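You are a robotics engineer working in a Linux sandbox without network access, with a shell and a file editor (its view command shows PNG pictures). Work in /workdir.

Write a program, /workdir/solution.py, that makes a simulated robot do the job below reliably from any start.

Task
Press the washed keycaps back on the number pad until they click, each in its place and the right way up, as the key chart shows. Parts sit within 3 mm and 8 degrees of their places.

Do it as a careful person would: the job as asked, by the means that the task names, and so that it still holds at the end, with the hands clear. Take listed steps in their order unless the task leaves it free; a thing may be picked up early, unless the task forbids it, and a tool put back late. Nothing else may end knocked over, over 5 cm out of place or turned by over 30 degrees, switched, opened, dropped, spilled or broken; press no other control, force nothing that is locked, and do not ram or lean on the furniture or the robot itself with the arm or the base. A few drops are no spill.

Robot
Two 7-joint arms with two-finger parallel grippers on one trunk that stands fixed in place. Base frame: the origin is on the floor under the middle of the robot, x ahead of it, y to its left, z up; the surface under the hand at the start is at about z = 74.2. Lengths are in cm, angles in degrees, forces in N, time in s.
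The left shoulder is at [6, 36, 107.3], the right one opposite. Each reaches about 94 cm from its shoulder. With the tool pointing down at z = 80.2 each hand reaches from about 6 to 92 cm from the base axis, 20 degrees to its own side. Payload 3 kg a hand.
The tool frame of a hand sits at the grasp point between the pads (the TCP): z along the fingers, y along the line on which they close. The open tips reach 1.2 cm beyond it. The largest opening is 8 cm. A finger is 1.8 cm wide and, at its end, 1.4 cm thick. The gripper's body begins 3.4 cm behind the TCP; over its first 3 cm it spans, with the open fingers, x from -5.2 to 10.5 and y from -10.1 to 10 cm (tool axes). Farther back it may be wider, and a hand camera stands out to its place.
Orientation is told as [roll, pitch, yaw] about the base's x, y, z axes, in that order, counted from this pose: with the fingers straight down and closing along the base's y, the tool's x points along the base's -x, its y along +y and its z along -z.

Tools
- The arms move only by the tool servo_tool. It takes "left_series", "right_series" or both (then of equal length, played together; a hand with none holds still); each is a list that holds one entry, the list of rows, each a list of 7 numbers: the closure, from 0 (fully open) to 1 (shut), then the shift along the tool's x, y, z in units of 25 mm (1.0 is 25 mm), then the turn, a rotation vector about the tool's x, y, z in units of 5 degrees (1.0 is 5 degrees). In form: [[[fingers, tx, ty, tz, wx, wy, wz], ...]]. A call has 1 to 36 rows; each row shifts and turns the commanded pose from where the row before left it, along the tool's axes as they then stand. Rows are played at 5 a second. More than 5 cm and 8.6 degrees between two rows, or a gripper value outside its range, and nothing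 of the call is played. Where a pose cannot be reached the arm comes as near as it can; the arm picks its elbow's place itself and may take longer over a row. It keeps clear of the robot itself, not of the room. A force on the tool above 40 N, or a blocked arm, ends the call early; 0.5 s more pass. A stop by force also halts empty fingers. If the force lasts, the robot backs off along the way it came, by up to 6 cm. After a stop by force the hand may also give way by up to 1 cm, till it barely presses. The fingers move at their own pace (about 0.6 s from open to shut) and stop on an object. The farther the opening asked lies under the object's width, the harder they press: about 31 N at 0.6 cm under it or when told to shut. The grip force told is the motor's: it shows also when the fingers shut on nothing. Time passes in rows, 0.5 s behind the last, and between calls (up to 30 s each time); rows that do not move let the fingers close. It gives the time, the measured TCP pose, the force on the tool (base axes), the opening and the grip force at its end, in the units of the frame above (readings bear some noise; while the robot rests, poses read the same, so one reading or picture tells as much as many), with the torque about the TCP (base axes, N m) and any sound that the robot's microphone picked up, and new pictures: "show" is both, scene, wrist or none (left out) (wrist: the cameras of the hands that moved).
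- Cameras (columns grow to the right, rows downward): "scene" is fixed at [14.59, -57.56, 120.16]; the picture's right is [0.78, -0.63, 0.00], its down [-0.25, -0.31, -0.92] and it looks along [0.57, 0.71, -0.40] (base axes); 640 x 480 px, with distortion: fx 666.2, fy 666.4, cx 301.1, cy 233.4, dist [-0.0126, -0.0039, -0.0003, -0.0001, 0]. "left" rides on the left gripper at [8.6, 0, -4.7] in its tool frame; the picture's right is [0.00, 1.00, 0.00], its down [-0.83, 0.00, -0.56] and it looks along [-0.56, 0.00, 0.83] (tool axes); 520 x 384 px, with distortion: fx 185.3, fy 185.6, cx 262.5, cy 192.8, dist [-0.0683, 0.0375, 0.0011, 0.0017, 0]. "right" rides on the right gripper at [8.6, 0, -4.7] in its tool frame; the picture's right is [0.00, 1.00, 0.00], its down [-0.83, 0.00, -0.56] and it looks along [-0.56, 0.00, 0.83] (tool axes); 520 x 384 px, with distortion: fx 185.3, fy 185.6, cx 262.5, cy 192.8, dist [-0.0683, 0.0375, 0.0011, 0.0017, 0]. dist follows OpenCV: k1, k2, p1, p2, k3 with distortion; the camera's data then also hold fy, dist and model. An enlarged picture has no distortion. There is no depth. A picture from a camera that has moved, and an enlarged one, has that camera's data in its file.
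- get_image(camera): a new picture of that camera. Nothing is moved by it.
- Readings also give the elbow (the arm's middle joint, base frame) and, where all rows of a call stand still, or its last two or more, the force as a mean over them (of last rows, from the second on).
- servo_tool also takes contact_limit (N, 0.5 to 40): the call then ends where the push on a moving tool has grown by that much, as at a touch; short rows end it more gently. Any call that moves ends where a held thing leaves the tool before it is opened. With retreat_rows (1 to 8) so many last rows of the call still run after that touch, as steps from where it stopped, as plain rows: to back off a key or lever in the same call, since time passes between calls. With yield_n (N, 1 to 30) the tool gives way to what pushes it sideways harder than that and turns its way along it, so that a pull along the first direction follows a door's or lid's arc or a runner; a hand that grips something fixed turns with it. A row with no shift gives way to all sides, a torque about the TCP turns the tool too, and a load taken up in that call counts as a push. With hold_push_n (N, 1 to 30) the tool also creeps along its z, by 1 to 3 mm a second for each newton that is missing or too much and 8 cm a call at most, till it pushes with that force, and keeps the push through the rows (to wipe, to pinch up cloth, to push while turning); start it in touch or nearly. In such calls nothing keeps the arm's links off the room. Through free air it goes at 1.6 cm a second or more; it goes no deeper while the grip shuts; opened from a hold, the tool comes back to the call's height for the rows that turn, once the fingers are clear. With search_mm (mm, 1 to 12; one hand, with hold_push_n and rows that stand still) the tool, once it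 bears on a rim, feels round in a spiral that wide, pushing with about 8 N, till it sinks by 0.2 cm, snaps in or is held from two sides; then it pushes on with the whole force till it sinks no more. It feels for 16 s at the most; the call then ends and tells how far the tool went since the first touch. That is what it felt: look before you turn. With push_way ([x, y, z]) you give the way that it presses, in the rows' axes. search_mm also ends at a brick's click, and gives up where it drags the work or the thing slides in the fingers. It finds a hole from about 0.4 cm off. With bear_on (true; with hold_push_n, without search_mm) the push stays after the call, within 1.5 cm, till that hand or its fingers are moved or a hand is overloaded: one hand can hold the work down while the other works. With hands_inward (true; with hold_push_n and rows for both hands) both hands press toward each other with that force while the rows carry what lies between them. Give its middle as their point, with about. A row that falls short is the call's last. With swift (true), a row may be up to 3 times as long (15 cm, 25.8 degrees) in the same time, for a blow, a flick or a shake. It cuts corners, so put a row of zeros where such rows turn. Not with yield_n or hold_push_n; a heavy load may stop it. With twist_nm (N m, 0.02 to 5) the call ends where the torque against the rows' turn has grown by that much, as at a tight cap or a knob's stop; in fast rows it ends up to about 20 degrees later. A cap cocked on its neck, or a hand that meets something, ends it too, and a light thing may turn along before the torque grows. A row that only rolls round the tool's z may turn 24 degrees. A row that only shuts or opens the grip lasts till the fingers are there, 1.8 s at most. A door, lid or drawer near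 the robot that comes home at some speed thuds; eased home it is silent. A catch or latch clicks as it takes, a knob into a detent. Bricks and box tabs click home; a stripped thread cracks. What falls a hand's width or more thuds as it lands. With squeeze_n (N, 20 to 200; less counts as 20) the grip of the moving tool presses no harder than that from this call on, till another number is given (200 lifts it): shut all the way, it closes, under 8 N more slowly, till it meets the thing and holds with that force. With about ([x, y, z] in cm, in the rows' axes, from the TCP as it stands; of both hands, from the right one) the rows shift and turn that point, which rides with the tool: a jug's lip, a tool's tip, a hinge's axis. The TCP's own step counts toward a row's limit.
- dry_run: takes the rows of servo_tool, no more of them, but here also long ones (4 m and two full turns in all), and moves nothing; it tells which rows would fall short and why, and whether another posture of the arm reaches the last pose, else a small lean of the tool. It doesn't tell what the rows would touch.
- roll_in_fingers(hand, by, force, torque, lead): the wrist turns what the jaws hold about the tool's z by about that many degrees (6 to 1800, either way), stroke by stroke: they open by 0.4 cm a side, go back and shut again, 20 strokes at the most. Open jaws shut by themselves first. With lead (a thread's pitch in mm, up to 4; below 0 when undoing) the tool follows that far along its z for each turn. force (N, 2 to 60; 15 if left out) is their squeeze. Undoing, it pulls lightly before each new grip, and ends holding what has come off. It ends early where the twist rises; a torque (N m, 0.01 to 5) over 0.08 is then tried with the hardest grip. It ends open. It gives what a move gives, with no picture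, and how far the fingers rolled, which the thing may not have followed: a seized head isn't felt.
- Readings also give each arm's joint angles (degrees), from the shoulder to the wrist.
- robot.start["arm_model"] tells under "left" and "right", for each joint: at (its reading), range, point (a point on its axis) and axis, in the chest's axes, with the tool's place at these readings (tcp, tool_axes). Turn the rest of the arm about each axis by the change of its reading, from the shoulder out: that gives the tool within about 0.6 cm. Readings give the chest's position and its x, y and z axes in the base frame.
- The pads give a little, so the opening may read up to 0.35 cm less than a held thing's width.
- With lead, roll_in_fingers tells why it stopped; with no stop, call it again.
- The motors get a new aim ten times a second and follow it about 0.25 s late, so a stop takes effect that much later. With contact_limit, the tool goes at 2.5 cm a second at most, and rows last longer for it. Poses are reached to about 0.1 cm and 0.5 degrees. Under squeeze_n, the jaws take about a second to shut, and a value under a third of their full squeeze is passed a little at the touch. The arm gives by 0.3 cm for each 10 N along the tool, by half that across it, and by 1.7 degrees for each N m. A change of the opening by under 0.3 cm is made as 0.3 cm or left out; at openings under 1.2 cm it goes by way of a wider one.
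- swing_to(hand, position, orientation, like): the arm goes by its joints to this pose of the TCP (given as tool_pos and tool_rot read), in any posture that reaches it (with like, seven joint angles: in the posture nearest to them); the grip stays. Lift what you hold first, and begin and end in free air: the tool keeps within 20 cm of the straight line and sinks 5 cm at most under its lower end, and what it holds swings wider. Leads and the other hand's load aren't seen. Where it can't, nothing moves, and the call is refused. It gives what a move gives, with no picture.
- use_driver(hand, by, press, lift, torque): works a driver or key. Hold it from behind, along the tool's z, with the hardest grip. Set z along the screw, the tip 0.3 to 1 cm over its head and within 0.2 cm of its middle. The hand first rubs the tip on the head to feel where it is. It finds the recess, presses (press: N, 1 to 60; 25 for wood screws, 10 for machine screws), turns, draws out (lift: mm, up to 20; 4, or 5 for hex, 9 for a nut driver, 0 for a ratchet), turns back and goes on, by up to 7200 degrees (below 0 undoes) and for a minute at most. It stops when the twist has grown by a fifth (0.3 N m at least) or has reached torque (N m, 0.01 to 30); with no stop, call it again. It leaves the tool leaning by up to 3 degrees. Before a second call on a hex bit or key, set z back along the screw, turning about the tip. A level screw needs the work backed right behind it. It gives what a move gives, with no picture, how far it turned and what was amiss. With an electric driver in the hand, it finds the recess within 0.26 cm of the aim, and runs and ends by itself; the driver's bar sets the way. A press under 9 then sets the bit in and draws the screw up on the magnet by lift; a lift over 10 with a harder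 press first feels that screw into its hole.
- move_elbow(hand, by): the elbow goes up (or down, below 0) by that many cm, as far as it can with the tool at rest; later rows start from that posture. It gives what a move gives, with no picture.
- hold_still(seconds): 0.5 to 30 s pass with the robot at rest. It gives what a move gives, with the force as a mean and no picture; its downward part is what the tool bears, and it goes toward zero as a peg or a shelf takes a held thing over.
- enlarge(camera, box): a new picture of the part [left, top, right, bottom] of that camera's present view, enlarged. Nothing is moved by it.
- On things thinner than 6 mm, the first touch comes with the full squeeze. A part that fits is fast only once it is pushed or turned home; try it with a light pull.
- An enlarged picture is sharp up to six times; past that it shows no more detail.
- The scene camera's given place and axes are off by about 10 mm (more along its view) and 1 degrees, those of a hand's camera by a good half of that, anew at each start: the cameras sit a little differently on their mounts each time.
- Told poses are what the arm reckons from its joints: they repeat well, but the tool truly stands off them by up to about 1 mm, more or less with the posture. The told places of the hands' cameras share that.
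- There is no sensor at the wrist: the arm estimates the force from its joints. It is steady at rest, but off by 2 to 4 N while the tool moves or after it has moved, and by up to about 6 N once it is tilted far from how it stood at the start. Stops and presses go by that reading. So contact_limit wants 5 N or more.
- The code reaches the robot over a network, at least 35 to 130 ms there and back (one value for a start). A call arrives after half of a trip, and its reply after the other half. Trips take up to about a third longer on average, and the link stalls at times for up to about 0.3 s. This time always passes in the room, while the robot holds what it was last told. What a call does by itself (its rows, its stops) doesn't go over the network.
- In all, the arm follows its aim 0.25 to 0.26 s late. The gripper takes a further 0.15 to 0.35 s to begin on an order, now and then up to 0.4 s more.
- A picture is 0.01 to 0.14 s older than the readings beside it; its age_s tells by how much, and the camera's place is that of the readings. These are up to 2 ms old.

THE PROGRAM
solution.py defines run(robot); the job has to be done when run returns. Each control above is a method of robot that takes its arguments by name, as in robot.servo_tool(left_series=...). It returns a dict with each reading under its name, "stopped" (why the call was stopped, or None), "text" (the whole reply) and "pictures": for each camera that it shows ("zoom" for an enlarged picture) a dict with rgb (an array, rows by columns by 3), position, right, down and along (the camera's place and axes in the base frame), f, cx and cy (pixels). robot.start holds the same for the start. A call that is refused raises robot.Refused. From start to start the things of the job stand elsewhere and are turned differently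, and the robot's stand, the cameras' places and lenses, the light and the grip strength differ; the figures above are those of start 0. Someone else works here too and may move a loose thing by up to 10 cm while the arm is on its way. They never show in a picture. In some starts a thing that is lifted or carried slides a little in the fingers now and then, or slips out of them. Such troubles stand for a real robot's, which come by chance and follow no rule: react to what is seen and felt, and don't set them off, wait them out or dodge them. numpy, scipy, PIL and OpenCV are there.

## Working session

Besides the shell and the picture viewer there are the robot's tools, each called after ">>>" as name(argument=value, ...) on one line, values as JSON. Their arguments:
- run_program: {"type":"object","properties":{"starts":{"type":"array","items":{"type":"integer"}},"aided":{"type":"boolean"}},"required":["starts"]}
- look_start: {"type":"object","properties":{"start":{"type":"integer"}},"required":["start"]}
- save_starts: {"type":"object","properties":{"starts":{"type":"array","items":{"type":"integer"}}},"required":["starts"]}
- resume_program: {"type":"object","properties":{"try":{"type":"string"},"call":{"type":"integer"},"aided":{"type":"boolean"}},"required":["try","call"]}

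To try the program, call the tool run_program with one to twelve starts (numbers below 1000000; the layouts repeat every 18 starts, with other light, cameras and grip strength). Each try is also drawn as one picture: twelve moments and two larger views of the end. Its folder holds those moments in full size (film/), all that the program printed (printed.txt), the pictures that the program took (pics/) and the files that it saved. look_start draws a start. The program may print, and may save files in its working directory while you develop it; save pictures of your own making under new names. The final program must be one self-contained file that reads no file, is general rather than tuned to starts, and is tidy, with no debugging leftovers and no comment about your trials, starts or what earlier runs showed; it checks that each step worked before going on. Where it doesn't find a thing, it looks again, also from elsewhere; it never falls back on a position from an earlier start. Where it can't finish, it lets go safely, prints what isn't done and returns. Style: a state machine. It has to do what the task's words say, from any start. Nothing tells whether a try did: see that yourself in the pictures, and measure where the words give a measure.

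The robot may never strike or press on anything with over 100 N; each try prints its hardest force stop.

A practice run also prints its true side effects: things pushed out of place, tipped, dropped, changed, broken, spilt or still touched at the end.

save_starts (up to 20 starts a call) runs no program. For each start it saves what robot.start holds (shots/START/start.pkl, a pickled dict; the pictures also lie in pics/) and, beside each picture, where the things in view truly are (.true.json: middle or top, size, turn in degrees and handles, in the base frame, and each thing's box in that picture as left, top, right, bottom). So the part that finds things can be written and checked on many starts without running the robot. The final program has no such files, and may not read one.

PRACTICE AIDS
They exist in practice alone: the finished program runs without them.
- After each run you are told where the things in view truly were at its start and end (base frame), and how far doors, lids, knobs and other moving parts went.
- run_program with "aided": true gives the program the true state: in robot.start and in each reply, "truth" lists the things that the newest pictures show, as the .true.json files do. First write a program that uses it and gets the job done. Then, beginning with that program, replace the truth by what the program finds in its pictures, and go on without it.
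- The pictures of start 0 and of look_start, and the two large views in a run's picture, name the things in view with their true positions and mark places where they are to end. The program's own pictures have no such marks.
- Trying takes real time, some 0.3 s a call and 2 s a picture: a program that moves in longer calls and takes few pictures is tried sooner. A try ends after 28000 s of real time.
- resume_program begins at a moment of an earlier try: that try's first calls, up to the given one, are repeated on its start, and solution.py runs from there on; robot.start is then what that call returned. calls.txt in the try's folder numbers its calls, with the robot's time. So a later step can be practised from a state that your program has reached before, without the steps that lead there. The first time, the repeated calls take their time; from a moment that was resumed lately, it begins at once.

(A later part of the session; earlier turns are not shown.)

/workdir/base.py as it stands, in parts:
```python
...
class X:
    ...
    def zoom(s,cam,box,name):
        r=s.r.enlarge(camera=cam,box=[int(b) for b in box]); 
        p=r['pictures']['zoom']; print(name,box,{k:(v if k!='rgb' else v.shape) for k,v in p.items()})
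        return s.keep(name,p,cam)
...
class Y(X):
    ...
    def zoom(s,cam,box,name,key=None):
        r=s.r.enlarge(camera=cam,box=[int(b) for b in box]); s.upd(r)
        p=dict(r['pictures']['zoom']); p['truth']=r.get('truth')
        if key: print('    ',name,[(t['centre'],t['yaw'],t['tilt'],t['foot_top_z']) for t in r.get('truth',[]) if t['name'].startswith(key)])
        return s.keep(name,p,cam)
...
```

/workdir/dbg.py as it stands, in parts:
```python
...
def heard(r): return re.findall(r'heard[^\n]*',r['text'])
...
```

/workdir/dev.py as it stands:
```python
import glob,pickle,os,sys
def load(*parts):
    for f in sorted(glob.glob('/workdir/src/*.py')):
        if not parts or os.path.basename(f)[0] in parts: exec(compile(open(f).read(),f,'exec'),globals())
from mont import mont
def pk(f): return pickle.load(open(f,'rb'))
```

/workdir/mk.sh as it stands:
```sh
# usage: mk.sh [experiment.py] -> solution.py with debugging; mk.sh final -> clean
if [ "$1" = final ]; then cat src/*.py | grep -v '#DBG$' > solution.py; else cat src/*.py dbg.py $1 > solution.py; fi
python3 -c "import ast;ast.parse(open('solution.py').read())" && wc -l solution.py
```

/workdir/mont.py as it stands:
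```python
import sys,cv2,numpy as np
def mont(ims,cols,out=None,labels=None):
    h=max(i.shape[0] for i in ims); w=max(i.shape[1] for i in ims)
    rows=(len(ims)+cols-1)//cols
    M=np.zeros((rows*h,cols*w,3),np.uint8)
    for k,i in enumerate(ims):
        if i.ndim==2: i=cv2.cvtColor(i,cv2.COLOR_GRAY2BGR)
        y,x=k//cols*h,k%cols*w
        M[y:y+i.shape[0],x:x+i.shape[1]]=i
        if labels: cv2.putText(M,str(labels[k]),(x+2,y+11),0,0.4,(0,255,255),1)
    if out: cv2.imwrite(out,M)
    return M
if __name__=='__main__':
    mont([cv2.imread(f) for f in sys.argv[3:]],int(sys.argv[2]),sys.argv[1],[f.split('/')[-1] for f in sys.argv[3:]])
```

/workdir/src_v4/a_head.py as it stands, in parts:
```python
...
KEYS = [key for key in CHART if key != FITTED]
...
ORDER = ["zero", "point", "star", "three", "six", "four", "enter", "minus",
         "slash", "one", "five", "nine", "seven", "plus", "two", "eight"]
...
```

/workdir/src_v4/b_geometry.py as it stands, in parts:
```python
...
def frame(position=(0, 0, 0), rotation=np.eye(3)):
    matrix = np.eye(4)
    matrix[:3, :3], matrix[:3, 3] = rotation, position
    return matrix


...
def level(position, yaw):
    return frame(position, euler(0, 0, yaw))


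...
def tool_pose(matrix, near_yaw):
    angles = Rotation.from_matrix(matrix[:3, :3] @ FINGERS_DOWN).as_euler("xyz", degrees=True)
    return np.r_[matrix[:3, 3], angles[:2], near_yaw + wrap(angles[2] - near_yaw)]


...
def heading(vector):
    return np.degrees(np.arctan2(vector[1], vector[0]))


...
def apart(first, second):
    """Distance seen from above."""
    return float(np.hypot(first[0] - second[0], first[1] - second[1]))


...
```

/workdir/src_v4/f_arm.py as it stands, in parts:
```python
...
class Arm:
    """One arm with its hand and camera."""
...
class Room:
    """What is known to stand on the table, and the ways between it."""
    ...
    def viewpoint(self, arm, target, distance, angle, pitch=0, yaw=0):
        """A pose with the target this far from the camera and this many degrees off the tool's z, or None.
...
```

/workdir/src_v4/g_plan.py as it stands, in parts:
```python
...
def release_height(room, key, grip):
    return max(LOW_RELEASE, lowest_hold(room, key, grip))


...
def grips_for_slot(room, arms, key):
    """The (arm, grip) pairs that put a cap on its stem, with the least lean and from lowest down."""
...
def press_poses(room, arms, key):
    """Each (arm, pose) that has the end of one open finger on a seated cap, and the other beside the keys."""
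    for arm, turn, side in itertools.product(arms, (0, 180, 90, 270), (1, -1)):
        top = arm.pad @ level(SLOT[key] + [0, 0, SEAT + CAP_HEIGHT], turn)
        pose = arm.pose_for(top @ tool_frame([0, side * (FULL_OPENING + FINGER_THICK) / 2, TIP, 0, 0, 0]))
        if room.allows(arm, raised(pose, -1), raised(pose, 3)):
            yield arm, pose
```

```bash
cd /workdir && cat > plan2.py <<'EOF'
import dev,time; dev.load('a','b','c','d','f','g'); from dev import *
np.set_printoptions(suppress=True,linewidth=200,precision=1)
TR=pk('truth.pkl'); LY=pk('lay.pkl')
class R: pass
print('chart rel', [ (np.round(LY[L]['chart'][:2,3]-LY[L]['pad'][:2]).tolist(), round(heading(LY[L]['chart'][:,0]))) for L in range(18) if L not in (3,6,13)])
d=sorted((round(min(apart(t['centre'],[6,36]),apart(t['centre'],[6,-36])),1),L) for L in range(18) for k,t in TR[L].items() if k in KEYS)[::-1]; print(d[:14])
L=0
r=R(); r.start=pk(f'shots/{L}/start.pkl'); A=[Arm(r,'left'),Arm(r,'right')]
for x in (58,63,78,83):
  for y in (-12,-2,8,13,18,23):
    room=Room(); room.pad=level([x,y,76.2],0); room.stand=frame(room.pad[:3,3]-LY[L]['pad'])@LY[L]['chart']
    for a in A: a.pad=room.pad
    out=[]
    for k in ORDER:
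        g=grips_for_slot(room,A,k)
        if not g: out.append(k+':NOGRIP')
        else:
            h=release_height(room,k,g[0][1]); p=tool_pose(g[0][1],90)[4]
            if h>1.3 or abs(p)>10: out.append(f'{k}/{p:.0f}^{h:.2f}')
        if not list(press_poses(room,A,k)): out.append(k+':NOPRESS')
        room.seated.add(k)
    nv=[sum(room.viewpoint(a,room.pad[:3,3],*s) is not None for s in ((16, 34, 0, 0), (14, 5, 0, 0), (15, 25, 0, 75), (13, 45, 0, 75), (14, 20, 20, 0),(15, 25, 0, -75), (13, 45, 0, -75), (14, 30, -20, 0), (22, 40, -25, 0))) for a in A]
    print(x,y,nv,' '.join(out))
EOF
python3 plan2.py
```

```text
chart rel [([13.0, -9.0], -19), ([16.0, 4.0], 10), ([14.0, 13.0], -4), ([19.0, -2.0], 14), ([19.0, -8.0], -5), ([11.0, 13.0], 8), ([21.0, 6.0], -15), ([17.0, 1.0], -16), ([17.0, -0.0], 17), ([19.0, -4.0], 5), ([18.0, -5.0], -13), ([20.0, -7.0], 2), ([17.0, -4.0], -4), ([20.0, -6.0], 3), ([16.0, -12.0], -1)]
[(88.4, 4), (87.7, 4), (87.4, 10), (86.3, 4), (85.5, 8), (85.4, 14), (85.3, 14), (85.2, 0), (85.1, 11), (84.9, 14), (84.9, 13), (84.5, 16), (84.5, 7), (84.4, 14)]
58 -12 [8, 7] 
58 -2 [8, 7] 
58 8 [7, 8] 
58 13 [7, 8] 
58 18 [7, 8] 
58 23 [7, 8] 
63 -12 [8, 7] 
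63 -2 [8, 8] 
63 8 [7, 8] 
63 13 [7, 8] 
63 18 [7, 8] 
63 23 [7, 9] 
78 -12 [9, 8] 
78 -2 [9, 8] star/16^0.80 slash/16^1.11
78 8 [8, 9] 
78 13 [8, 9] 
78 18 [8, 8] 
78 23 [8, 5] 
83 -12 [8, 9] star/16^0.80 minus/16^1.11 slash/24^1.11 slash:NOPRESS seven/16^0.80 eight/16^1.11
83 -2 [9, 9] star:NOGRIP star:NOPRESS six/16^0.80 four/24^0.80 four:NOPRESS minus:NOGRIP minus:NOPRESS slash:NOGRIP slash:NOPRESS one/16^0.80 five/24^1.11 five:NOPRESS nine/24^0.80 nine:NOPRESS seven:NOGRIP seven:NOPRESS plus/16^1.11 two/16^1.11 eight:NOGRIP eight:NOPRESS
83 8 [9, 9] star/24^0.80 star:NOPRESS six/16^0.80 minus:NOGRIP minus:NOPRESS slash/24^1.11 slash:NOPRESS nine/16^0.80 nine:NOPRESS seven/16^0.80 plus/16^1.11 eight/16^1.11
83 13 [9, 8] star/16^0.80 star:NOPRESS minus/24^1.11 minus:NOPRESS slash/16^1.11 nine/16^0.80
83 18 [8, 4] star/16^0.80 minus/16^1.11 slash/16^1.11
83 23 [8, 4] 
```

```bash
cd /workdir && rm -rf src_v4 && cp -r src src_v4 && sh mk.sh final && awk 'length>120' solution.py; grep -n -i -E "DBG|note\(|open\(|pickle|start [0-9]|trial|layout|earlier run" solution.py | grep -v -E "^[0-9]+:[A-Za-z0-9+/]{100}"; python3 -m pyflakes solution.py 2>/dev/null; python3 -c "import solution"
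```

```text
1923 solution.py
```

>>> run_program(starts=[41,42,43,44,45,46,47,48,49,50,51,52])

```text
start 41: the program ran to its end; ended at 929 s after 687 calls; force stops 0; side effects: none; picture: runs/045_start41/film.png
truly, at the start (base frame, cm): slash keycap middle [74.7, 21.1, 74.8], turned -17.0 degrees; star keycap middle [86.0, 20.9, 74.8], turned -152.0 degrees; minus keycap middle [70.5, 16.5, 74.8], turned 158.0 degrees; seven keycap middle [76.4, -5.3, 74.8], turned 143.0 degrees; eight keycap middle [83.8, 31.6, 74.8], turned -2.0 degrees; nine keycap middle [73.3, -24.8, 74.8], turned 179.0 degrees; plus keycap middle [53.7, 18.4, 74.6], turned 45.0 degrees; four keycap middle [65.7, 42.7, 74.8], turned -96.0 degrees; five keycap middle [69.9, 25.9, 74.8], turned 46.0 degrees; six keycap middle [56.1, -12.5, 74.6], turned -60.0 degrees; one keycap middle [84.4, -6.8, 74.8], turned 60.0 degrees; two keycap middle [73.0, 30.5, 74.8], turned -8.0 degrees; three keycap middle [61.1, -14.2, 74.8], turned 35.0 degrees; enter keycap middle [77.8, -15.3, 74.8], turned -111.0 degrees; zero keycap middle [71.4, -9.7, 74.8], turned 128.0 degrees; point keycap middle [67.0, -0.7, 74.8], turned 88.0 degrees
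truly, at the end (base frame, cm): slash keycap middle [76.7, 9.0, 76.8], turned 89.0 degrees; star keycap middle [76.7, 7.1, 76.8], turned 90.0 degrees; minus keycap middle [76.7, 5.2, 76.8], turned 90.0 degrees; seven keycap middle [74.8, 10.9, 76.8], turned 89.0 degrees; eight keycap middle [74.8, 9.0, 76.8], turned 90.0 degrees; nine keycap middle [74.8, 7.1, 76.8], turned 90.0 degrees; plus keycap middle [73.9, 5.2, 76.8], turned 90.0 degrees; four keycap middle [72.9, 10.9, 76.8], turned 89.0 degrees; five keycap middle [72.9, 9.0, 76.8], turned 89.0 degrees; six keycap middle [72.9, 7.1, 76.8], turned 91.0 degrees; one keycap middle [71.0, 10.9, 76.8], turned 90.0 degrees; two keycap middle [71.0, 9.0, 76.8], turned 90.0 degrees; three keycap middle [71.0, 7.1, 76.8], turned 90.0 degrees; enter keycap middle [70.1, 5.2, 76.8], turned 90.0 degrees; zero keycap middle [69.1, 9.9, 76.8], turned 90.0 degrees; point keycap middle [69.1, 7.1, 76.8], turned 89.0 degrees
All keycaps are pressed on.

start 42: the program ran to its end; ended at 811 s after 610 calls; force stops 0; side effects: none; picture: runs/045_start42/film.png
truly, at the start (base frame, cm): slash keycap middle [83.6, 11.4, 74.8], turned -140.0 degrees; star keycap middle [73.1, 26.9, 74.8], turned 66.0 degrees; minus keycap middle [75.6, 20.6, 74.8], turned 43.0 degrees; seven keycap middle [62.3, 10.5, 74.8], turned 53.0 degrees; eight keycap middle [81.8, 23.4, 74.8], turned 76.0 degrees; nine keycap middle [73.4, -24.8, 74.8], turned 33.0 degrees; plus keycap middle [61.3, 15.9, 74.8], turned 118.0 degrees; four keycap middle [85.6, 44.8, 74.8], turned 11.0 degrees; five keycap middle [66.2, 25.5, 74.8], turned 61.0 degrees; six keycap middle [61.6, -26.7, 74.8], turned 168.0 degrees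; one keycap middle [70.8, -3.7, 74.8], turned 32.0 degrees; two keycap middle [77.0, 42.0, 74.8], turned -117.0 degrees; three keycap middle [46.8, -5.7, 74.6], turned -101.0 degrees; enter keycap middle [71.8, -18.8, 74.8], turned -34.0 degrees; zero keycap middle [63.5, -10.1, 74.8], turned 85.0 degrees; point keycap middle [72.8, -8.4, 74.8], turned -38.0 degrees
truly, at the end (base frame, cm): slash keycap middle [76.7, 8.9, 76.8], turned 89.0 degrees; star keycap middle [76.7, 7.0, 76.8], turned 90.0 degrees; minus keycap middle [76.7, 5.1, 76.8], turned 90.0 degrees; seven keycap middle [74.8, 10.9, 76.8], turned 90.0 degrees; eight keycap middle [74.8, 8.9, 76.8], turned 90.0 degrees; nine keycap middle [74.8, 7.0, 76.8], turned 90.0 degrees; plus keycap middle [73.9, 5.1, 76.8], turned 90.0 degrees; four keycap middle [72.9, 10.9, 76.8], turned 90.0 degrees; five keycap middle [72.9, 9.0, 76.8], turned 90.0 degrees; six keycap middle [72.9, 7.0, 76.8], turned 90.0 degrees; one keycap middle [71.0, 10.9, 76.8], turned 90.0 degrees; two keycap middle [71.0, 9.0, 76.8], turned 90.0 degrees; three keycap middle [71.0, 7.0, 76.8], turned 90.0 degrees; enter keycap middle [70.1, 5.1, 76.8], turned 90.0 degrees; zero keycap middle [69.1, 9.9, 76.8], turned 90.0 degrees; point keycap middle [69.1, 7.0, 76.8], turned 90.0 degrees
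All keycaps are pressed on.

start 43: the program ran to its end; ended at 1665 s after 987 calls; force stops 0; side effects: none; picture: runs/045_start43/film.png
truly, at the start (base frame, cm): slash keycap middle [76.7, 26.1, 74.8], turned -178.0 degrees; star keycap middle [74.1, 30.1, 74.8], turned -63.0 degrees; minus keycap middle [54.8, 14.0, 74.8], turned -118.0 degrees; seven keycap middle [71.0, 2.6, 74.8], turned -87.0 degrees; eight keycap middle [66.8, 29.4, 74.8], turned -33.0 degrees; nine keycap middle [78.7, -14.7, 74.8], turned -33.0 degrees; plus keycap middle [66.4, 22.7, 74.8], turned 20.0 degrees; four keycap middle [74.6, 48.7, 74.8], turned 162.0 degrees; five keycap middle [72.5, 36.2, 74.8], turned -66.0 degrees; six keycap middle [53.7, -6.6, 74.8], turned 35.0 degrees; one keycap middle [82.5, 0.2, 74.8], turned 50.0 degrees; two keycap middle [59.4, 34.8, 74.8], turned -47.0 degrees; three keycap middle [77.0, 0.2, 74.8], turned 134.0 degrees; enter keycap middle [62.6, -2.6, 74.8], turned 110.0 degrees; zero keycap middle [54.5, -1.3, 74.8], turned 32.0 degrees; point keycap middle [68.0, -7.0, 74.8], turned -29.0 degrees
truly, at the end (base frame, cm): slash keycap middle [71.7, 14.0, 76.8], turned 89.0 degrees; star keycap middle [71.7, 12.1, 76.8], turned 89.0 degrees; minus keycap middle [71.7, 10.2, 76.8], turned 90.0 degrees; seven keycap middle [69.8, 15.9, 76.8], turned 88.0 degrees; eight keycap middle [69.8, 14.0, 76.8], turned 90.0 degrees; nine keycap middle [69.8, 12.1, 76.8], turned 90.0 degrees; plus keycap middle [68.9, 10.2, 76.8], turned 89.0 degrees; four keycap middle [67.9, 15.9, 76.8], turned 90.0 degrees; five keycap middle [67.9, 14.0, 76.8], turned 90.0 degrees; six keycap middle [67.9, 12.1, 76.8],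 turned 90.0 degrees; one keycap middle [66.0, 15.9, 76.8], turned 89.0 degrees; two keycap middle [66.0, 14.0, 76.8], turned 90.0 degrees; three keycap middle [66.0, 12.1, 76.8], turned 90.0 degrees; enter keycap middle [65.1, 10.2, 76.8], turned 90.0 degrees; zero keycap middle [64.1, 14.9, 76.8], turned 90.0 degrees; point keycap middle [64.1, 12.1, 76.8], turned 90.0 degrees
All keycaps are pressed on.

start 44: the program ran to its end; ended at 1028 s after 719 calls; force stops 0; side effects: none; picture: runs/045_start44/film.png
truly, at the start (base frame, cm): slash keycap middle [79.6, 7.3, 74.8], turned 56.0 degrees; star keycap middle [78.5, 13.2, 74.8], turned -160.0 degrees; minus keycap middle [68.3, 14.3, 74.8], turned 78.0 degrees; seven keycap middle [74.2, -10.9, 74.8], turned -94.0 degrees; eight keycap middle [91.1, 27.3, 74.8], turned -167.0 degrees; nine keycap middle [85.6, -25.1, 74.8], turned -67.0 degrees; plus keycap middle [56.1, 19.5, 74.8], turned -113.0 degrees; four keycap middle [69.2, 24.9, 74.8], turned 52.0 degrees; five keycap middle [61.8, 21.1, 74.8], turned 58.0 degrees; six keycap middle [61.6, -29.3, 74.8], turned 111.0 degrees; one keycap middle [79.3, 0.8, 74.8], turned -165.0 degrees; two keycap middle [70.3, 32.0, 74.8], turned -36.0 degrees; three keycap middle [69.2, -25.2, 74.8], turned -68.0 degrees; enter keycap middle [76.5, -16.8, 74.8], turned -16.0 degrees; zero keycap middle [57.0, -15.8, 74.8], turned 80.0 degrees; point keycap middle [75.1, -4.9, 74.8], turned 157.0 degrees
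truly, at the end (base frame, cm): slash keycap middle [71.7, 4.0, 76.8], turned 90.0 degrees; star keycap middle [71.7, 2.1, 76.8], turned 90.0 degrees; minus keycap middle [71.7, 0.1, 76.8], turned 90.0 degrees; seven keycap middle [69.8, 5.9, 76.8], turned 90.0 degrees; eight keycap middle [69.8, 4.0, 76.8], turned 90.0 degrees; nine keycap middle [69.8, 2.1, 76.8], turned 90.0 degrees; plus keycap middle [68.9, 0.1, 76.8], turned 90.0 degrees; four keycap middle [67.9, 5.9, 76.8], turned 90.0 degrees; five keycap middle [67.9, 4.0, 76.8], turned 88.0 degrees; six keycap middle [67.9, 2.1, 76.8], turned 90.0 degrees; one keycap middle [66.0, 5.9, 76.8], turned 91.0 degrees; two keycap middle [66.0, 4.0, 76.8], turned 90.0 degrees; three keycap middle [66.0, 2.1, 76.8], turned 90.0 degrees; enter keycap middle [65.1, 0.1, 76.8], turned 90.0 degrees; zero keycap middle [64.1, 4.9, 76.8], turned 90.0 degrees; point keycap middle [64.1, 2.1, 76.8], turned 90.0 degrees
All keycaps are pressed on.

start 45: the program ran to its end; ended at 806 s after 620 calls; force stops 0; side effects: none; picture: runs/045_start45/film.png
truly, at the start (base frame, cm): slash keycap middle [67.1, 6.4, 74.8], turned 179.0 degrees; star keycap middle [67.9, 15.9, 74.8], turned 5.0 degrees; minus keycap middle [59.0, 15.1, 74.8], turned -177.0 degrees; seven keycap middle [58.0, -4.3, 74.8], turned 3.0 degrees; eight keycap middle [80.2, 4.2, 74.8], turned -111.0 degrees; nine keycap middle [83.9, -32.6, 74.8], turned 136.0 degrees; plus keycap middle [51.1, 6.9, 74.6], turned -172.0 degrees; four keycap middle [64.5, 27.7, 74.8], turned 26.0 degrees; five keycap middle [59.7, 21.8, 74.8], turned 164.0 degrees; six keycap middle [73.1, -29.9, 74.8], turned 11.0 degrees; one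 keycap middle [75.4, -16.9, 74.8], turned 125.0 degrees; two keycap middle [73.0, 31.6, 74.8], turned 104.0 degrees; three keycap middle [53.9, -24.0, 74.8], turned -153.0 degrees; enter keycap middle [67.3, -31.0, 74.8], turned 105.0 degrees; zero keycap middle [68.1, -17.8, 74.8], turned -93.0 degrees; point keycap middle [61.2, -22.4, 74.8], turned 111.0 degrees
truly, at the end (base frame, cm): slash keycap middle [71.7, -1.0, 76.8], turned 90.0 degrees; star keycap middle [71.7, -2.9, 76.8], turned 90.0 degrees; minus keycap middle [71.7, -4.8, 76.8], turned 90.0 degrees; seven keycap middle [69.8, 0.9, 76.8], turned 90.0 degrees; eight keycap middle [69.8, -1.0, 76.8], turned 90.0 degrees; nine keycap middle [69.8, -2.9, 76.8], turned 90.0 degrees; plus keycap middle [68.9, -4.8, 76.8], turned 90.0 degrees; four keycap middle [67.9, 0.9, 76.8], turned 90.0 degrees; five keycap middle [67.9, -1.0, 76.8], turned 89.0 degrees; six keycap middle [67.9, -2.9, 76.8], turned 90.0 degrees; one keycap middle [66.0, 0.9, 76.8], turned 90.0 degrees; two keycap middle [66.0, -1.0, 76.8], turned 89.0 degrees; three keycap middle [66.0, -2.9, 76.8], turned 91.0 degrees; enter keycap middle [65.0, -4.8, 76.8], turned 90.0 degrees; zero keycap middle [64.1, 0.0, 76.8], turned 90.0 degrees; point keycap middle [64.1, -2.9, 76.8], turned 90.0 degrees
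All keycaps are pressed on.

start 46: the program ran to its end; ended at 847 s after 616 calls; force stops 0; side effects: none; picture: runs/045_start46/film.png
truly, at the start (base frame, cm): slash keycap middle [74.7, 24.9, 74.8], turned 98.0 degrees; star keycap middle [79.1, 21.8, 74.8], turned -111.0 degrees; minus keycap middle [73.6, 17.3, 74.8], turned -152.0 degrees; seven keycap middle [55.9, 1.8, 74.6], turned 83.0 degrees; eight keycap middle [72.2, 32.7, 74.8], turned -45.0 degrees; nine keycap middle [92.8, -26.2, 74.8], turned -155.0 degrees; plus keycap middle [62.7, 16.7, 74.8], turned -114.0 degrees; four keycap middle [79.1, 30.0, 74.8], turned -104.0 degrees; five keycap middle [57.1, 26.0, 74.6], turned -83.0 degrees; six keycap middle [77.2, -20.9, 74.8], turned 88.0 degrees; one keycap middle [74.8, -0.6, 74.8], turned -121.0 degrees; two keycap middle [68.0, 28.9, 74.8], turned -30.0 degrees; three keycap middle [67.6, -19.8, 74.8], turned 110.0 degrees; enter keycap middle [87.0, -12.6, 74.8], turned -61.0 degrees; zero keycap middle [64.3, -11.2, 74.8], turned -171.0 degrees; point keycap middle [72.4, -8.0, 74.8], turned 40.0 degrees
truly, at the end (base frame, cm): slash keycap middle [76.7, 9.0, 76.8], turned 90.0 degrees; star keycap middle [76.7, 7.1, 76.8], turned 90.0 degrees; minus keycap middle [76.7, 5.2, 76.8], turned 90.0 degrees; seven keycap middle [74.8, 10.9, 76.8], turned 89.0 degrees; eight keycap middle [74.8, 9.0, 76.8], turned 90.0 degrees; nine keycap middle [74.8, 7.1, 76.8], turned 90.0 degrees; plus keycap middle [73.9, 5.2, 76.8], turned 90.0 degrees; four keycap middle [72.9, 10.9, 76.8], turned 90.0 degrees; five keycap middle [72.9, 9.0, 76.8], turned 90.0 degrees; six keycap middle [72.9, 7.1, 76.8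], turned 90.0 degrees; one keycap middle [71.0, 10.9, 76.8], turned 90.0 degrees; two keycap middle [71.0, 9.0, 76.8], turned 90.0 degrees; three keycap middle [71.0, 7.1, 76.8], turned 90.0 degrees; enter keycap middle [70.1, 5.2, 76.8], turned 90.0 degrees; zero keycap middle [69.1, 9.9, 76.8], turned 90.0 degrees; point keycap middle [69.1, 7.1, 76.8], turned 90.0 degrees
All keycaps are pressed on.

start 47: the program ran to its end; ended at 907 s after 647 calls; force stops 0; side effects: none; picture: runs/045_start47/film.png
truly, at the start (base frame, cm): slash keycap middle [63.7, 21.8, 74.8], turned -56.0 degrees; star keycap middle [76.6, 22.7, 74.8], turned 155.0 degrees; minus keycap middle [53.3, 25.8, 74.8], turned 125.0 degrees; seven keycap middle [67.8, -7.5, 74.8], turned -148.0 degrees; eight keycap middle [63.5, 33.7, 74.8], turned -87.0 degrees; nine keycap middle [80.1, -22.3, 74.8], turned -2.0 degrees; plus keycap middle [58.5, 17.9, 74.8], turned -139.0 degrees; four keycap middle [65.6, 39.6, 74.8], turned -22.0 degrees; five keycap middle [58.7, 30.5, 74.8], turned -133.0 degrees; six keycap middle [74.5, -23.4, 74.8], turned -38.0 degrees; one keycap middle [78.9, 11.8, 74.8], turned -153.0 degrees; two keycap middle [50.0, 34.6, 74.6], turned -86.0 degrees; three keycap middle [73.3, -16.8, 74.8], turned -48.0 degrees; enter keycap middle [86.5, -8.5, 74.8], turned -89.0 degrees; zero keycap middle [68.0, -0.5, 74.8], turned 81.0 degrees; point keycap middle [81.9, -1.0, 74.8], turned -173.0 degrees
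truly, at the end (base frame, cm): slash keycap middle [71.7, 13.9, 76.8], turned 89.0 degrees; star keycap middle [71.7, 12.0, 76.8], turned 90.0 degrees; minus keycap middle [71.7, 10.1, 76.8], turned 89.0 degrees; seven keycap middle [69.8, 15.9, 76.8], turned 90.0 degrees; eight keycap middle [69.8, 13.9, 76.8], turned 90.0 degrees; nine keycap middle [69.8, 12.0, 76.8], turned 90.0 degrees; plus keycap middle [68.9, 10.1, 76.8], turned 90.0 degrees; four keycap middle [67.9, 15.9, 76.8], turned 90.0 degrees; five keycap middle [67.9, 13.9, 76.8], turned 89.0 degrees; six keycap middle [67.9, 12.0, 76.8], turned 90.0 degrees; one keycap middle [66.0, 15.9, 76.8], turned 90.0 degrees; two keycap middle [66.0, 14.0, 76.8], turned 90.0 degrees; three keycap middle [66.0, 12.0, 76.8], turned 91.0 degrees; enter keycap middle [65.1, 10.1, 76.8], turned 90.0 degrees; zero keycap middle [64.1, 14.9, 76.8], turned 90.0 degrees; point keycap middle [64.1, 12.0, 76.8], turned 90.0 degrees
All keycaps are pressed on.

start 48: the program ran to its end; ended at 1021 s after 684 calls; force stops 0; side effects: none; picture: runs/045_start48/film.png
truly, at the start (base frame, cm): slash keycap middle [66.6, 16.8, 74.8], turned 138.0 degrees; star keycap middle [63.2, 12.1, 74.8], turned 98.0 degrees; minus keycap middle [50.4, 7.2, 74.6], turned -114.0 degrees; seven keycap middle [56.7, -0.7, 74.8], turned 129.0 degrees; eight keycap middle [64.9, 23.2, 74.8], turned -78.0 degrees; nine keycap middle [58.8, -26.6, 74.8], turned 82.0 degrees; plus keycap middle [54.2, 17.9, 74.8], turned 93.0 degrees; four keycap middle [62.9, 37.4, 74.8], turned 117.0 degrees; five keycap middle [47.7, 24.4, 74.6], turned -145.0 degrees; six keycap middle [70.5, -27.6, 74.8], turned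 102.0 degrees; one keycap middle [74.1, -8.9, 74.8], turned 72.0 degrees; two keycap middle [59.4, 23.1, 74.8], turned -113.0 degrees; three keycap middle [48.9, -11.8, 74.6], turned 79.0 degrees; enter keycap middle [72.6, -18.6, 74.8], turned -158.0 degrees; zero keycap middle [62.9, -17.0, 74.8], turned 141.0 degrees; point keycap middle [60.2, -8.9, 74.8], turned 172.0 degrees
truly, at the end (base frame, cm): slash keycap middle [71.7, 4.0, 76.8], turned 90.0 degrees; star keycap middle [71.7, 2.1, 76.8], turned 90.0 degrees; minus keycap middle [71.7, 0.1, 76.8], turned 90.0 degrees; seven keycap middle [69.8, 5.9, 76.8], turned 90.0 degrees; eight keycap middle [69.8, 4.0, 76.8], turned 86.0 degrees; nine keycap middle [69.8, 2.1, 76.8], turned 90.0 degrees; plus keycap middle [68.9, 0.1, 76.8], turned 89.0 degrees; four keycap middle [67.9, 5.9, 76.8], turned 90.0 degrees; five keycap middle [67.9, 4.0, 76.8], turned 89.0 degrees; six keycap middle [67.9, 2.1, 76.8], turned 90.0 degrees; one keycap middle [66.0, 5.9, 76.8], turned 90.0 degrees; two keycap middle [66.0, 4.0, 76.8], turned 90.0 degrees; three keycap middle [66.0, 2.1, 76.8], turned 89.0 degrees; enter keycap middle [65.1, 0.2, 76.8], turned 90.0 degrees; zero keycap middle [64.1, 4.9, 76.8], turned 90.0 degrees; point keycap middle [64.1, 2.1, 76.8], turned 90.0 degrees
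All keycaps are pressed on.

start 49: the program ran to its end; ended at 765 s after 589 calls; force stops 0; side effects: none; picture: runs/045_start49/film.png
truly, at the start (base frame, cm): slash keycap middle [57.6, -2.5, 74.8], turned 118.0 degrees; star keycap middle [79.0, 12.2, 74.8], turned 123.0 degrees; minus keycap middle [53.6, 9.9, 74.8], turned -117.0 degrees; seven keycap middle [60.6, -18.7, 74.8], turned 141.0 degrees; eight keycap middle [74.3, 10.6, 74.8], turned 30.0 degrees; nine keycap middle [85.4, -26.6, 74.8], turned 42.0 degrees; plus keycap middle [66.8, 14.2, 74.8], turned -172.0 degrees; four keycap middle [77.8, 28.3, 74.8], turned 118.0 degrees; five keycap middle [69.8, 23.7, 74.8], turned -92.0 degrees; six keycap middle [56.2, -30.8, 74.8], turned 162.0 degrees; one keycap middle [78.2, -14.6, 74.8], turned 58.0 degrees; two keycap middle [71.3, 29.9, 74.8], turned -113.0 degrees; three keycap middle [71.4, -23.8, 74.8], turned 65.0 degrees; enter keycap middle [71.3, -30.7, 74.8], turned -52.0 degrees; zero keycap middle [67.3, -12.5, 74.8], turned 105.0 degrees; point keycap middle [88.1, -14.5, 74.8], turned 38.0 degrees
truly, at the end (base frame, cm): slash keycap middle [71.7, -1.0, 76.8], turned 90.0 degrees; star keycap middle [71.7, -2.9, 76.8], turned 90.0 degrees; minus keycap middle [71.7, -4.9, 76.8], turned 90.0 degrees; seven keycap middle [69.8, 0.9, 76.8], turned 91.0 degrees; eight keycap middle [69.8, -1.0, 76.8], turned 90.0 degrees; nine keycap middle [69.8, -2.9, 76.8], turned 90.0 degrees; plus keycap middle [68.9, -4.9, 76.8], turned 90.0 degrees; four keycap middle [67.9, 0.9, 76.8], turned 90.0 degrees; five keycap middle [67.9, -1.0, 76.8], turned 90.0 degrees; six keycap middle [67.9, -2.9, 76.8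], turned 90.0 degrees; one keycap middle [66.0, 0.9, 76.8], turned 90.0 degrees; two keycap middle [66.0, -1.0, 76.8], turned 90.0 degrees; three keycap middle [66.0, -2.9, 76.8], turned 90.0 degrees; enter keycap middle [65.1, -4.9, 76.8], turned 90.0 degrees; zero keycap middle [64.1, -0.1, 76.8], turned 90.0 degrees; point keycap middle [64.1, -2.9, 76.8], turned 89.0 degrees
All keycaps are pressed on.

start 50: the program ran to its end; ended at 959 s after 696 calls; force stops 0; side effects: none; picture: runs/045_start50/film.png
truly, at the start (base frame, cm): slash keycap middle [88.2, 13.1, 74.8], turned 41.0 degrees; star keycap middle [63.2, 26.7, 74.8], turned -168.0 degrees; minus keycap middle [60.3, 17.7, 74.8], turned -40.0 degrees; seven keycap middle [72.7, -5.4, 74.8], turned 157.0 degrees; eight keycap middle [90.8, 31.5, 74.8], turned -78.0 degrees; nine keycap middle [76.3, -17.5, 74.8], turned 104.0 degrees; plus keycap middle [77.1, 17.0, 74.8], turned 101.0 degrees; four keycap middle [78.5, 22.2, 74.8], turned 3.0 degrees; five keycap middle [52.8, 27.8, 74.6], turned -161.0 degrees; six keycap middle [72.9, -10.6, 74.8], turned 156.0 degrees; one keycap middle [86.7, 8.0, 74.8], turned 61.0 degrees; two keycap middle [59.6, 38.2, 74.8], turned 8.0 degrees; three keycap middle [61.1, -12.9, 74.8], turned 95.0 degrees; enter keycap middle [86.2, -19.3, 74.8], turned -94.0 degrees; zero keycap middle [58.8, -4.2, 74.8], turned -1.0 degrees; point keycap middle [84.8, -5.9, 74.8], turned -138.0 degrees
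truly, at the end (base frame, cm): slash keycap middle [76.7, 9.0, 76.8], turned 89.0 degrees; star keycap middle [76.7, 7.1, 76.8], turned 88.0 degrees; minus keycap middle [76.7, 5.2, 76.8], turned 90.0 degrees; seven keycap middle [74.8, 10.9, 76.8], turned 89.0 degrees; eight keycap middle [74.8, 9.0, 76.8], turned 90.0 degrees; nine keycap middle [74.8, 7.1, 76.8], turned 90.0 degrees; plus keycap middle [73.9, 5.2, 76.8], turned 90.0 degrees; four keycap middle [72.9, 10.9, 76.8], turned 90.0 degrees; five keycap middle [72.9, 9.0, 76.8], turned 89.0 degrees; six keycap middle [72.9, 7.1, 76.8], turned 90.0 degrees; one keycap middle [71.0, 10.9, 76.8], turned 89.0 degrees; two keycap middle [71.0, 9.0, 76.8], turned 90.0 degrees; three keycap middle [71.0, 7.1, 76.8], turned 90.0 degrees; enter keycap middle [70.1, 5.2, 76.8], turned 90.0 degrees; zero keycap middle [69.1, 9.9, 76.8], turned 90.0 degrees; point keycap middle [69.1, 7.1, 76.8], turned 90.0 degrees
All keycaps are pressed on.

start 51: the program ran to its end; ended at 828 s after 645 calls; force stops 0; side effects: none; picture: runs/045_start51/film.png
truly, at the start (base frame, cm): slash keycap middle [80.1, 28.3, 74.8], turned 8.0 degrees; star keycap middle [62.2, 29.0, 74.8], turned -175.0 degrees; minus keycap middle [70.9, 23.4, 74.8], turned 132.0 degrees; seven keycap middle [51.3, 1.7, 74.6], turned 137.0 degrees; eight keycap middle [67.9, 28.8, 74.8], turned 71.0 degrees; nine keycap middle [71.7, -14.7, 74.8], turned 43.0 degrees; plus keycap middle [56.6, 23.8, 74.8], turned 92.0 degrees; four keycap middle [89.4, 48.5, 74.8], turned -155.0 degrees; five keycap middle [51.8, 38.1, 74.6], turned -3.0 degrees; six keycap middle [52.3, -6.7, 74.6], turned 72.0 degrees;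 one keycap middle [59.1, 9.7, 74.8], turned 29.0 degrees; two keycap middle [79.9, 39.3, 74.8], turned 115.0 degrees; three keycap middle [76.1, -16.3, 74.8], turned 107.0 degrees; enter keycap middle [72.3, -9.3, 74.8], turned -125.0 degrees; zero keycap middle [77.1, 2.3, 74.8], turned 167.0 degrees; point keycap middle [78.5, 7.5, 74.8], turned -129.0 degrees
truly, at the end (base frame, cm): slash keycap middle [71.7, 13.9, 76.8], turned 90.0 degrees; star keycap middle [71.7, 12.0, 76.8], turned 90.0 degrees; minus keycap middle [71.7, 10.1, 76.8], turned 90.0 degrees; seven keycap middle [69.8, 15.9, 76.8], turned 90.0 degrees; eight keycap middle [69.8, 13.9, 76.8], turned 90.0 degrees; nine keycap middle [69.8, 12.0, 76.8], turned 90.0 degrees; plus keycap middle [68.9, 10.1, 76.8], turned 90.0 degrees; four keycap middle [67.9, 15.9, 76.8], turned 89.0 degrees; five keycap middle [67.9, 13.9, 76.8], turned 90.0 degrees; six keycap middle [67.9, 12.0, 76.8], turned 90.0 degrees; one keycap middle [66.0, 15.9, 76.8], turned 90.0 degrees; two keycap middle [66.0, 13.9, 76.8], turned 90.0 degrees; three keycap middle [66.0, 12.0, 76.8], turned 90.0 degrees; enter keycap middle [65.1, 10.1, 76.8], turned 90.0 degrees; zero keycap middle [64.1, 14.9, 76.8], turned 90.0 degrees; point keycap middle [64.1, 12.0, 76.8], turned 90.0 degrees
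All keycaps are pressed on.

start 52: the program ran to its end; ended at 968 s after 722 calls; force stops 0; side effects: none; picture: runs/045_start52/film.png
truly, at the start (base frame, cm): slash keycap middle [77.8, 14.8, 74.8], turned -63.0 degrees; star keycap middle [72.0, 17.4, 74.8], turned 100.0 degrees; minus keycap middle [58.0, 5.8, 74.8], turned 143.0 degrees; seven keycap middle [67.0, -5.4, 74.8], turned 132.0 degrees; eight keycap middle [85.1, 27.0, 74.8], turned -91.0 degrees; nine keycap middle [81.1, -24.0, 74.8], turned -111.0 degrees; plus keycap middle [48.6, 14.2, 74.6], turned 77.0 degrees; four keycap middle [70.3, 38.8, 74.8], turned 26.0 degrees; five keycap middle [72.0, 32.5, 74.8], turned 105.0 degrees; six keycap middle [58.1, -19.2, 74.8], turned 113.0 degrees; one keycap middle [82.5, 0.2, 74.8], turned -14.0 degrees; two keycap middle [54.3, 25.4, 74.8], turned 175.0 degrees; three keycap middle [61.9, -13.1, 74.8], turned -73.0 degrees; enter keycap middle [77.0, -19.2, 74.8], turned 40.0 degrees; zero keycap middle [46.7, -5.5, 74.6], turned -140.0 degrees; point keycap middle [79.8, -7.0, 74.8], turned -136.0 degrees
truly, at the end (base frame, cm): slash keycap middle [72.1, 4.0, 76.8], turned 91.0 degrees; star keycap middle [72.2, 2.1, 76.8], turned 92.0 degrees; minus keycap middle [72.2, 0.2, 76.8], turned 91.0 degrees; seven keycap middle [70.2, 5.9, 76.8], turned 91.0 degrees; eight keycap middle [70.2, 4.0, 76.8], turned 91.0 degrees; nine keycap middle [70.3, 2.1, 76.8], turned 91.0 degrees; plus keycap middle [69.3, 0.2, 76.8], turned 91.0 degrees; four keycap middle [68.3, 5.9, 76.8], turned 91.0 degrees; five keycap middle [68.3, 4.0, 76.8], turned 90.0 degrees; six keycap middle [68.4, 2.1, 76.8], turned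 91.0 degrees; one keycap middle [66.4, 5.9, 76.8], turned 91.0 degrees; two keycap middle [66.4, 4.0, 76.8], turned 91.0 degrees; three keycap middle [66.4, 2.0, 76.8], turned 91.0 degrees; enter keycap middle [65.5, 0.1, 76.8], turned 91.0 degrees; zero keycap middle [64.5, 4.9, 76.8], turned 91.0 degrees; point keycap middle [64.5, 2.0, 76.8], turned 89.0 degrees
All keycaps are pressed on.
```

```bash
cd /workdir && cp solution.py solution_final_v4.py; ls runs/045_start52 runs/045_start52/pics | head -20; ls runs/045_start52/pics | wc -l; sed -n '100,112p' runs/045_start52/calls.txt | cut -c1-220; for d in runs/045*; do echo $d $(grep -c -i "left the tool" $d/calls.txt) $(grep -c -i "stopped" $d/calls.txt) $(wc -l < $d/printed.txt); done
```

```text
runs/045_start52:
calls.txt
film
film.png
pics
printed.txt
solution.py

runs/045_start52/pics:
000_left.json
000_left.png
000_right.json
000_right.png
000_scene.json
000_scene.png
010_zoom.json
010_zoom.png
011_zoom.json
011_zoom.png
015_zoom.json
362
100 111.9 s servo_tool
101 111.9 s enlarge
102 112.0 s dry_run
103 114.0 s servo_tool
104 114.1 s enlarge
105 115.0 s servo_tool
106 116.7 s servo_tool
107 119.3 s servo_tool
108 121.1 s servo_tool
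109 122.7 s servo_tool
110 122.7 s enlarge
111 122.9 s dry_run
112 130.2 s servo_tool
runs/045_start41 0 0 1
runs/045_start42 0 0 1
runs/045_start43 0 0 1
runs/045_start44 0 0 1
runs/045_start45 0 0 1
runs/045_start46 0 0 1
runs/045_start47 0 0 1
runs/045_start48 0 0 1
runs/045_start49 0 0 1
runs/045_start50 0 0 1
runs/045_start51 0 0 1
runs/045_start52 0 0 1
```

```bash
cd /workdir && ls runs/045_start52/film; cat runs/045_start52/pics/010_zoom.json | head -c 600; cat > fm.py <<'EOF'
import sys,glob,cv2,numpy as np
fs=sorted(glob.glob(f'runs/{sys.argv[1]}/pics/*zoom.png'),key=lambda f:int(f.split('/')[-1].split('_')[0]))
a,b=int(sys.argv[2]),int(sys.argv[3])
fs=[f for f in fs if a<=int(f.split('/')[-1].split('_')[0])<=b]
W=int(sys.argv[4]) if len(sys.argv)>4 else 130; H=W*384//520; C=1560//W
ims=[]
for f in fs:
    im=cv2.resize(cv2.imread(f),(W,H),interpolation=cv2.INTER_AREA); cv2.putText(im,f.split('/')[-1].split('_')[0],(1,11),0,.42,(0,255,255),1); ims.append(im)
ims+=[ims[0]*0]*(-len(ims)%C)
cv2.imwrite('v/a.png',np.vstack([np.hstack(ims[i:i+C]) for i in range(0,len(ims),C)]))
EOF
python3 fm.py 045_start52 98 730
```

```text
00_0s.png
01_38s.png
02_76s.png
03_100s.png
04_154s.png
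05_220s.png
06_316s.png
07_435s.png
08_601s.png
09_706s.png
10_828s.png
11_968s.png
{"position": [40.27, -5.19, 97.64], "right": [-0.0045, 1.0, 0.0047], "down": [0.5118, -0.0018, 0.8591], "along": [0.8591, 0.0062, -0.5118], "f": 181.1, "cx": 263.5, "cy": 194.4, "age_s": 0.054}
```

View /workdir/v/a.png

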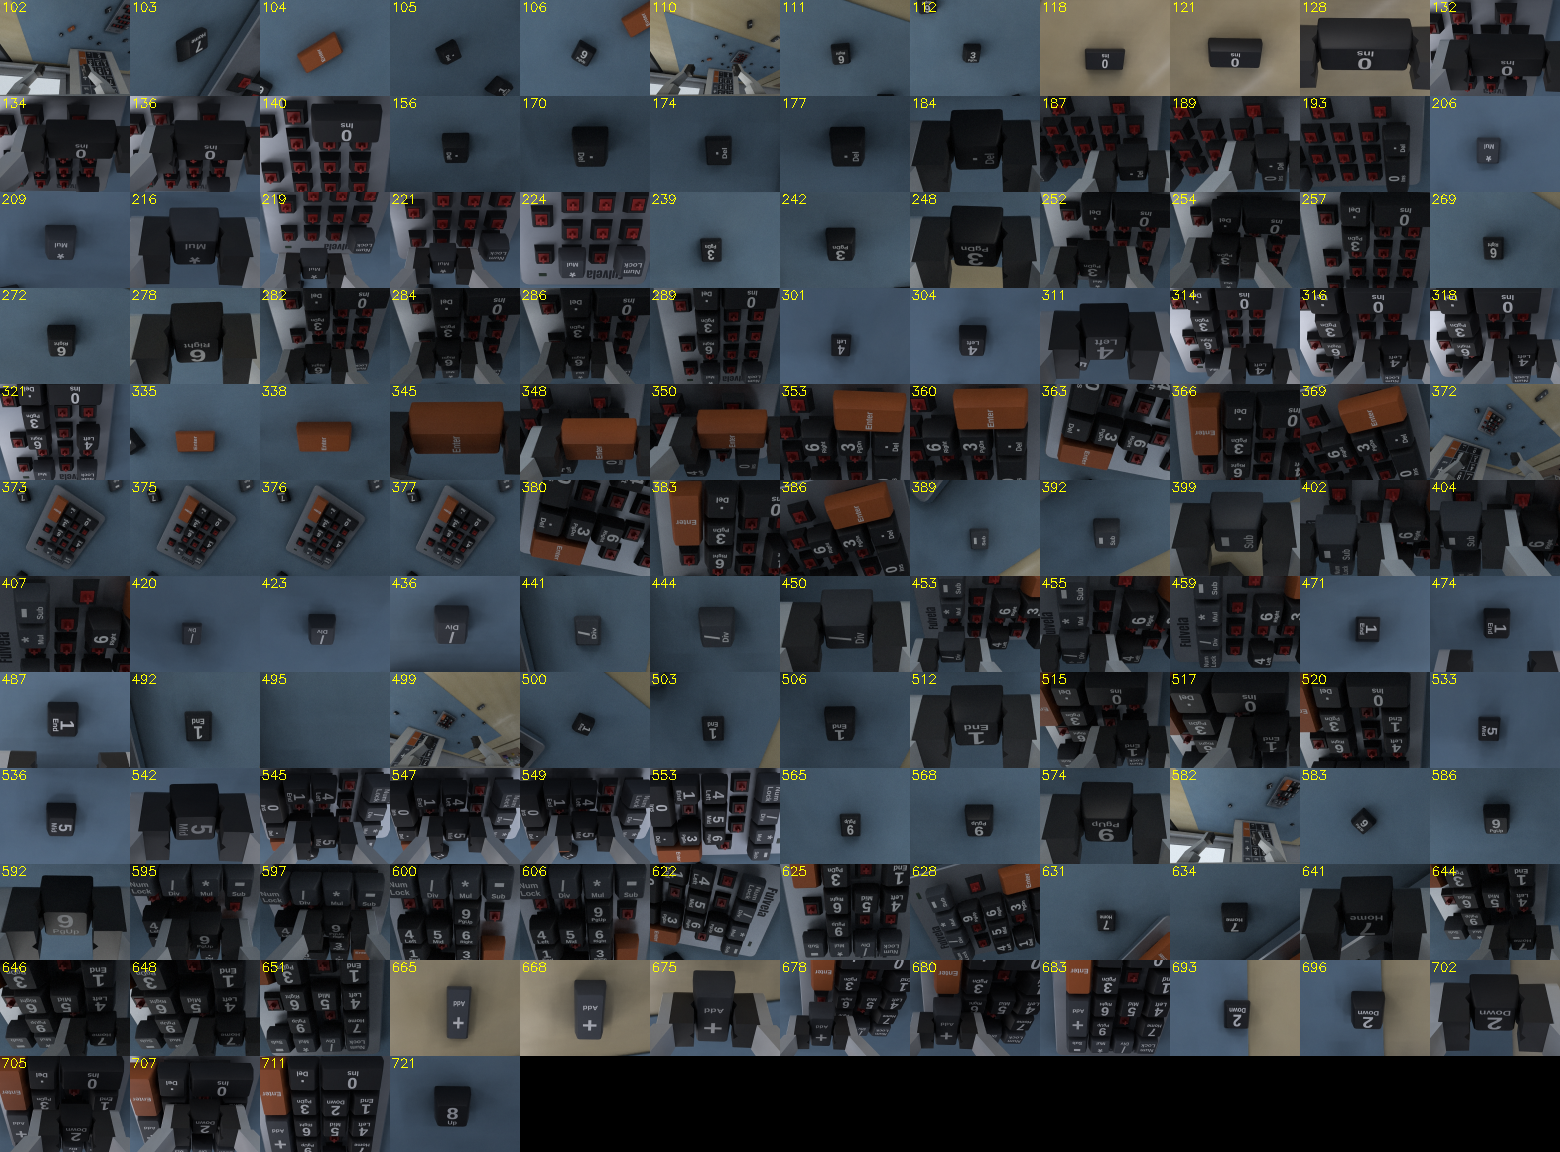

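```bash
cd /workdir && python3 fm.py 045_start52 349 361 520; for n in 350 353 360; do cat runs/045_start52/pics/${n}_zoom.json; echo; done; sed -n '312,335p' runs/045_start52/calls.txt | tr '\n' ';'
```

```text
{"position": [65.25, -8.34, 83.03], "right": [-0.9999, -0.0108, 0.0078], "down": [-0.0045, 0.8253, 0.5647], "along": [-0.0125, 0.5646, -0.8253], "f": 694.8, "cx": 371.4, "cy": -109.6, "age_s": 0.045}
{"position": [65.26, -8.35, 87.88], "right": [-0.9999, -0.0109, 0.0078], "down": [-0.0046, 0.8253, 0.5647], "along": [-0.0125, 0.5646, -0.8252], "f": 1092.6, "cx": 410.2, "cy": 53.7, "age_s": 0.025}
{"position": [65.08, -8.36, 87.38], "right": [-1.0, 0.0008, -0.0096], "down": [-0.0047, 0.8232, 0.5677], "along": [0.0084, 0.5678, -0.8232], "f": 1092.6, "cx": 404.4, "cy": 30.2, "age_s": 0.051}
312 400.0 s enlarge;313 401.7 s servo_tool;314 403.5 s servo_tool;315 403.5 s enlarge;316 405.6 s servo_tool;317 408.2 s servo_tool;318 410.2 s servo_tool;319 412.8 s servo_tool;320 414.6 s servo_tool;321 414.6 s enlarge;322 414.8 s dry_run;323 420.4 s servo_tool;324 420.4 s enlarge;325 420.6 s dry_run;326 423.9 s servo_tool;327 424.0 s enlarge;328 424.2 s dry_run;329 427.6 s servo_tool;330 427.6 s enlarge;331 427.8 s dry_run;332 430.4 s servo_tool;333 430.4 s enlarge;334 434.8 s enlarge;335 435.0 s enlarge;
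```

View /workdir/v/a.png

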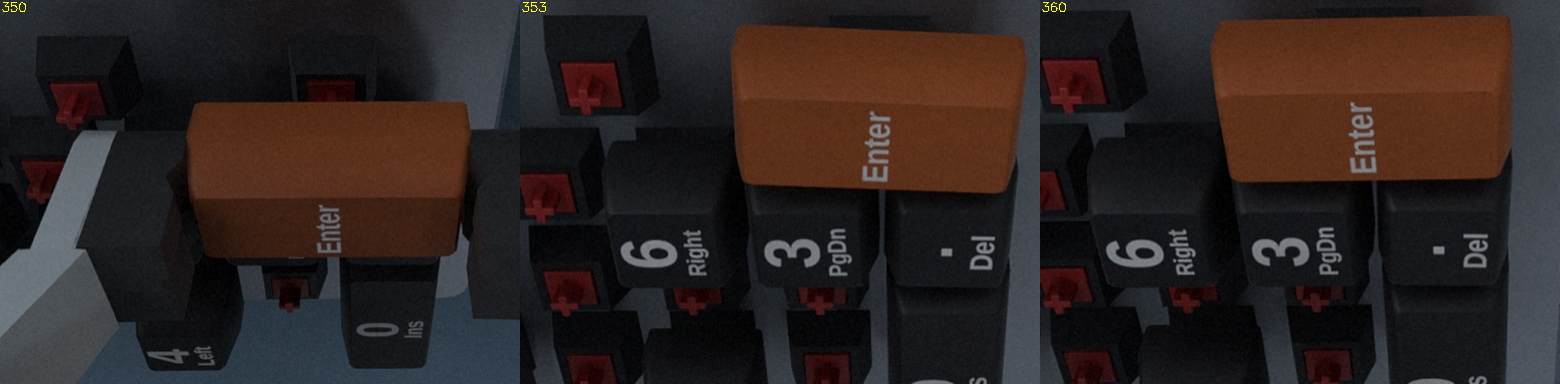

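```bash
cd /workdir && cat > x10.py <<'EOF'
def run(robot):
    r=robot.hold_still(seconds=.5)
    side=min(('left','right'),key=lambda s:abs(r[s+'_tool_pos'][1]))
    def show(tag,r):
        print(tag,r['clock'],r[side+'_tool_pos'],r[side+'_tool_rot'],r[side+'_ft_force'],r[side+'_opening'],r[side+'_gripper_force'],heard(r),r['stopped'])
        robot.enlarge(camera=side,box=[150,190,370,352])
    show('down',r)
    r=robot.servo_tool(**{side+'_series':[[[1,0,0,0,0,0,0]]*4]}); show('shut',r)
    c=1-(r[side+'_opening']+.7)/8
    r=robot.servo_tool(**{side+'_series':[[[c,0,0,0,0,0,0]]*4]}); show('open',r)
    r=robot.servo_tool(**{side+'_series':[[[c,0,0,-.2,0,0,0]]*2]}); show('up',r)
EOF
sh mk.sh x10.py
```

```text
2023 solution.py
```

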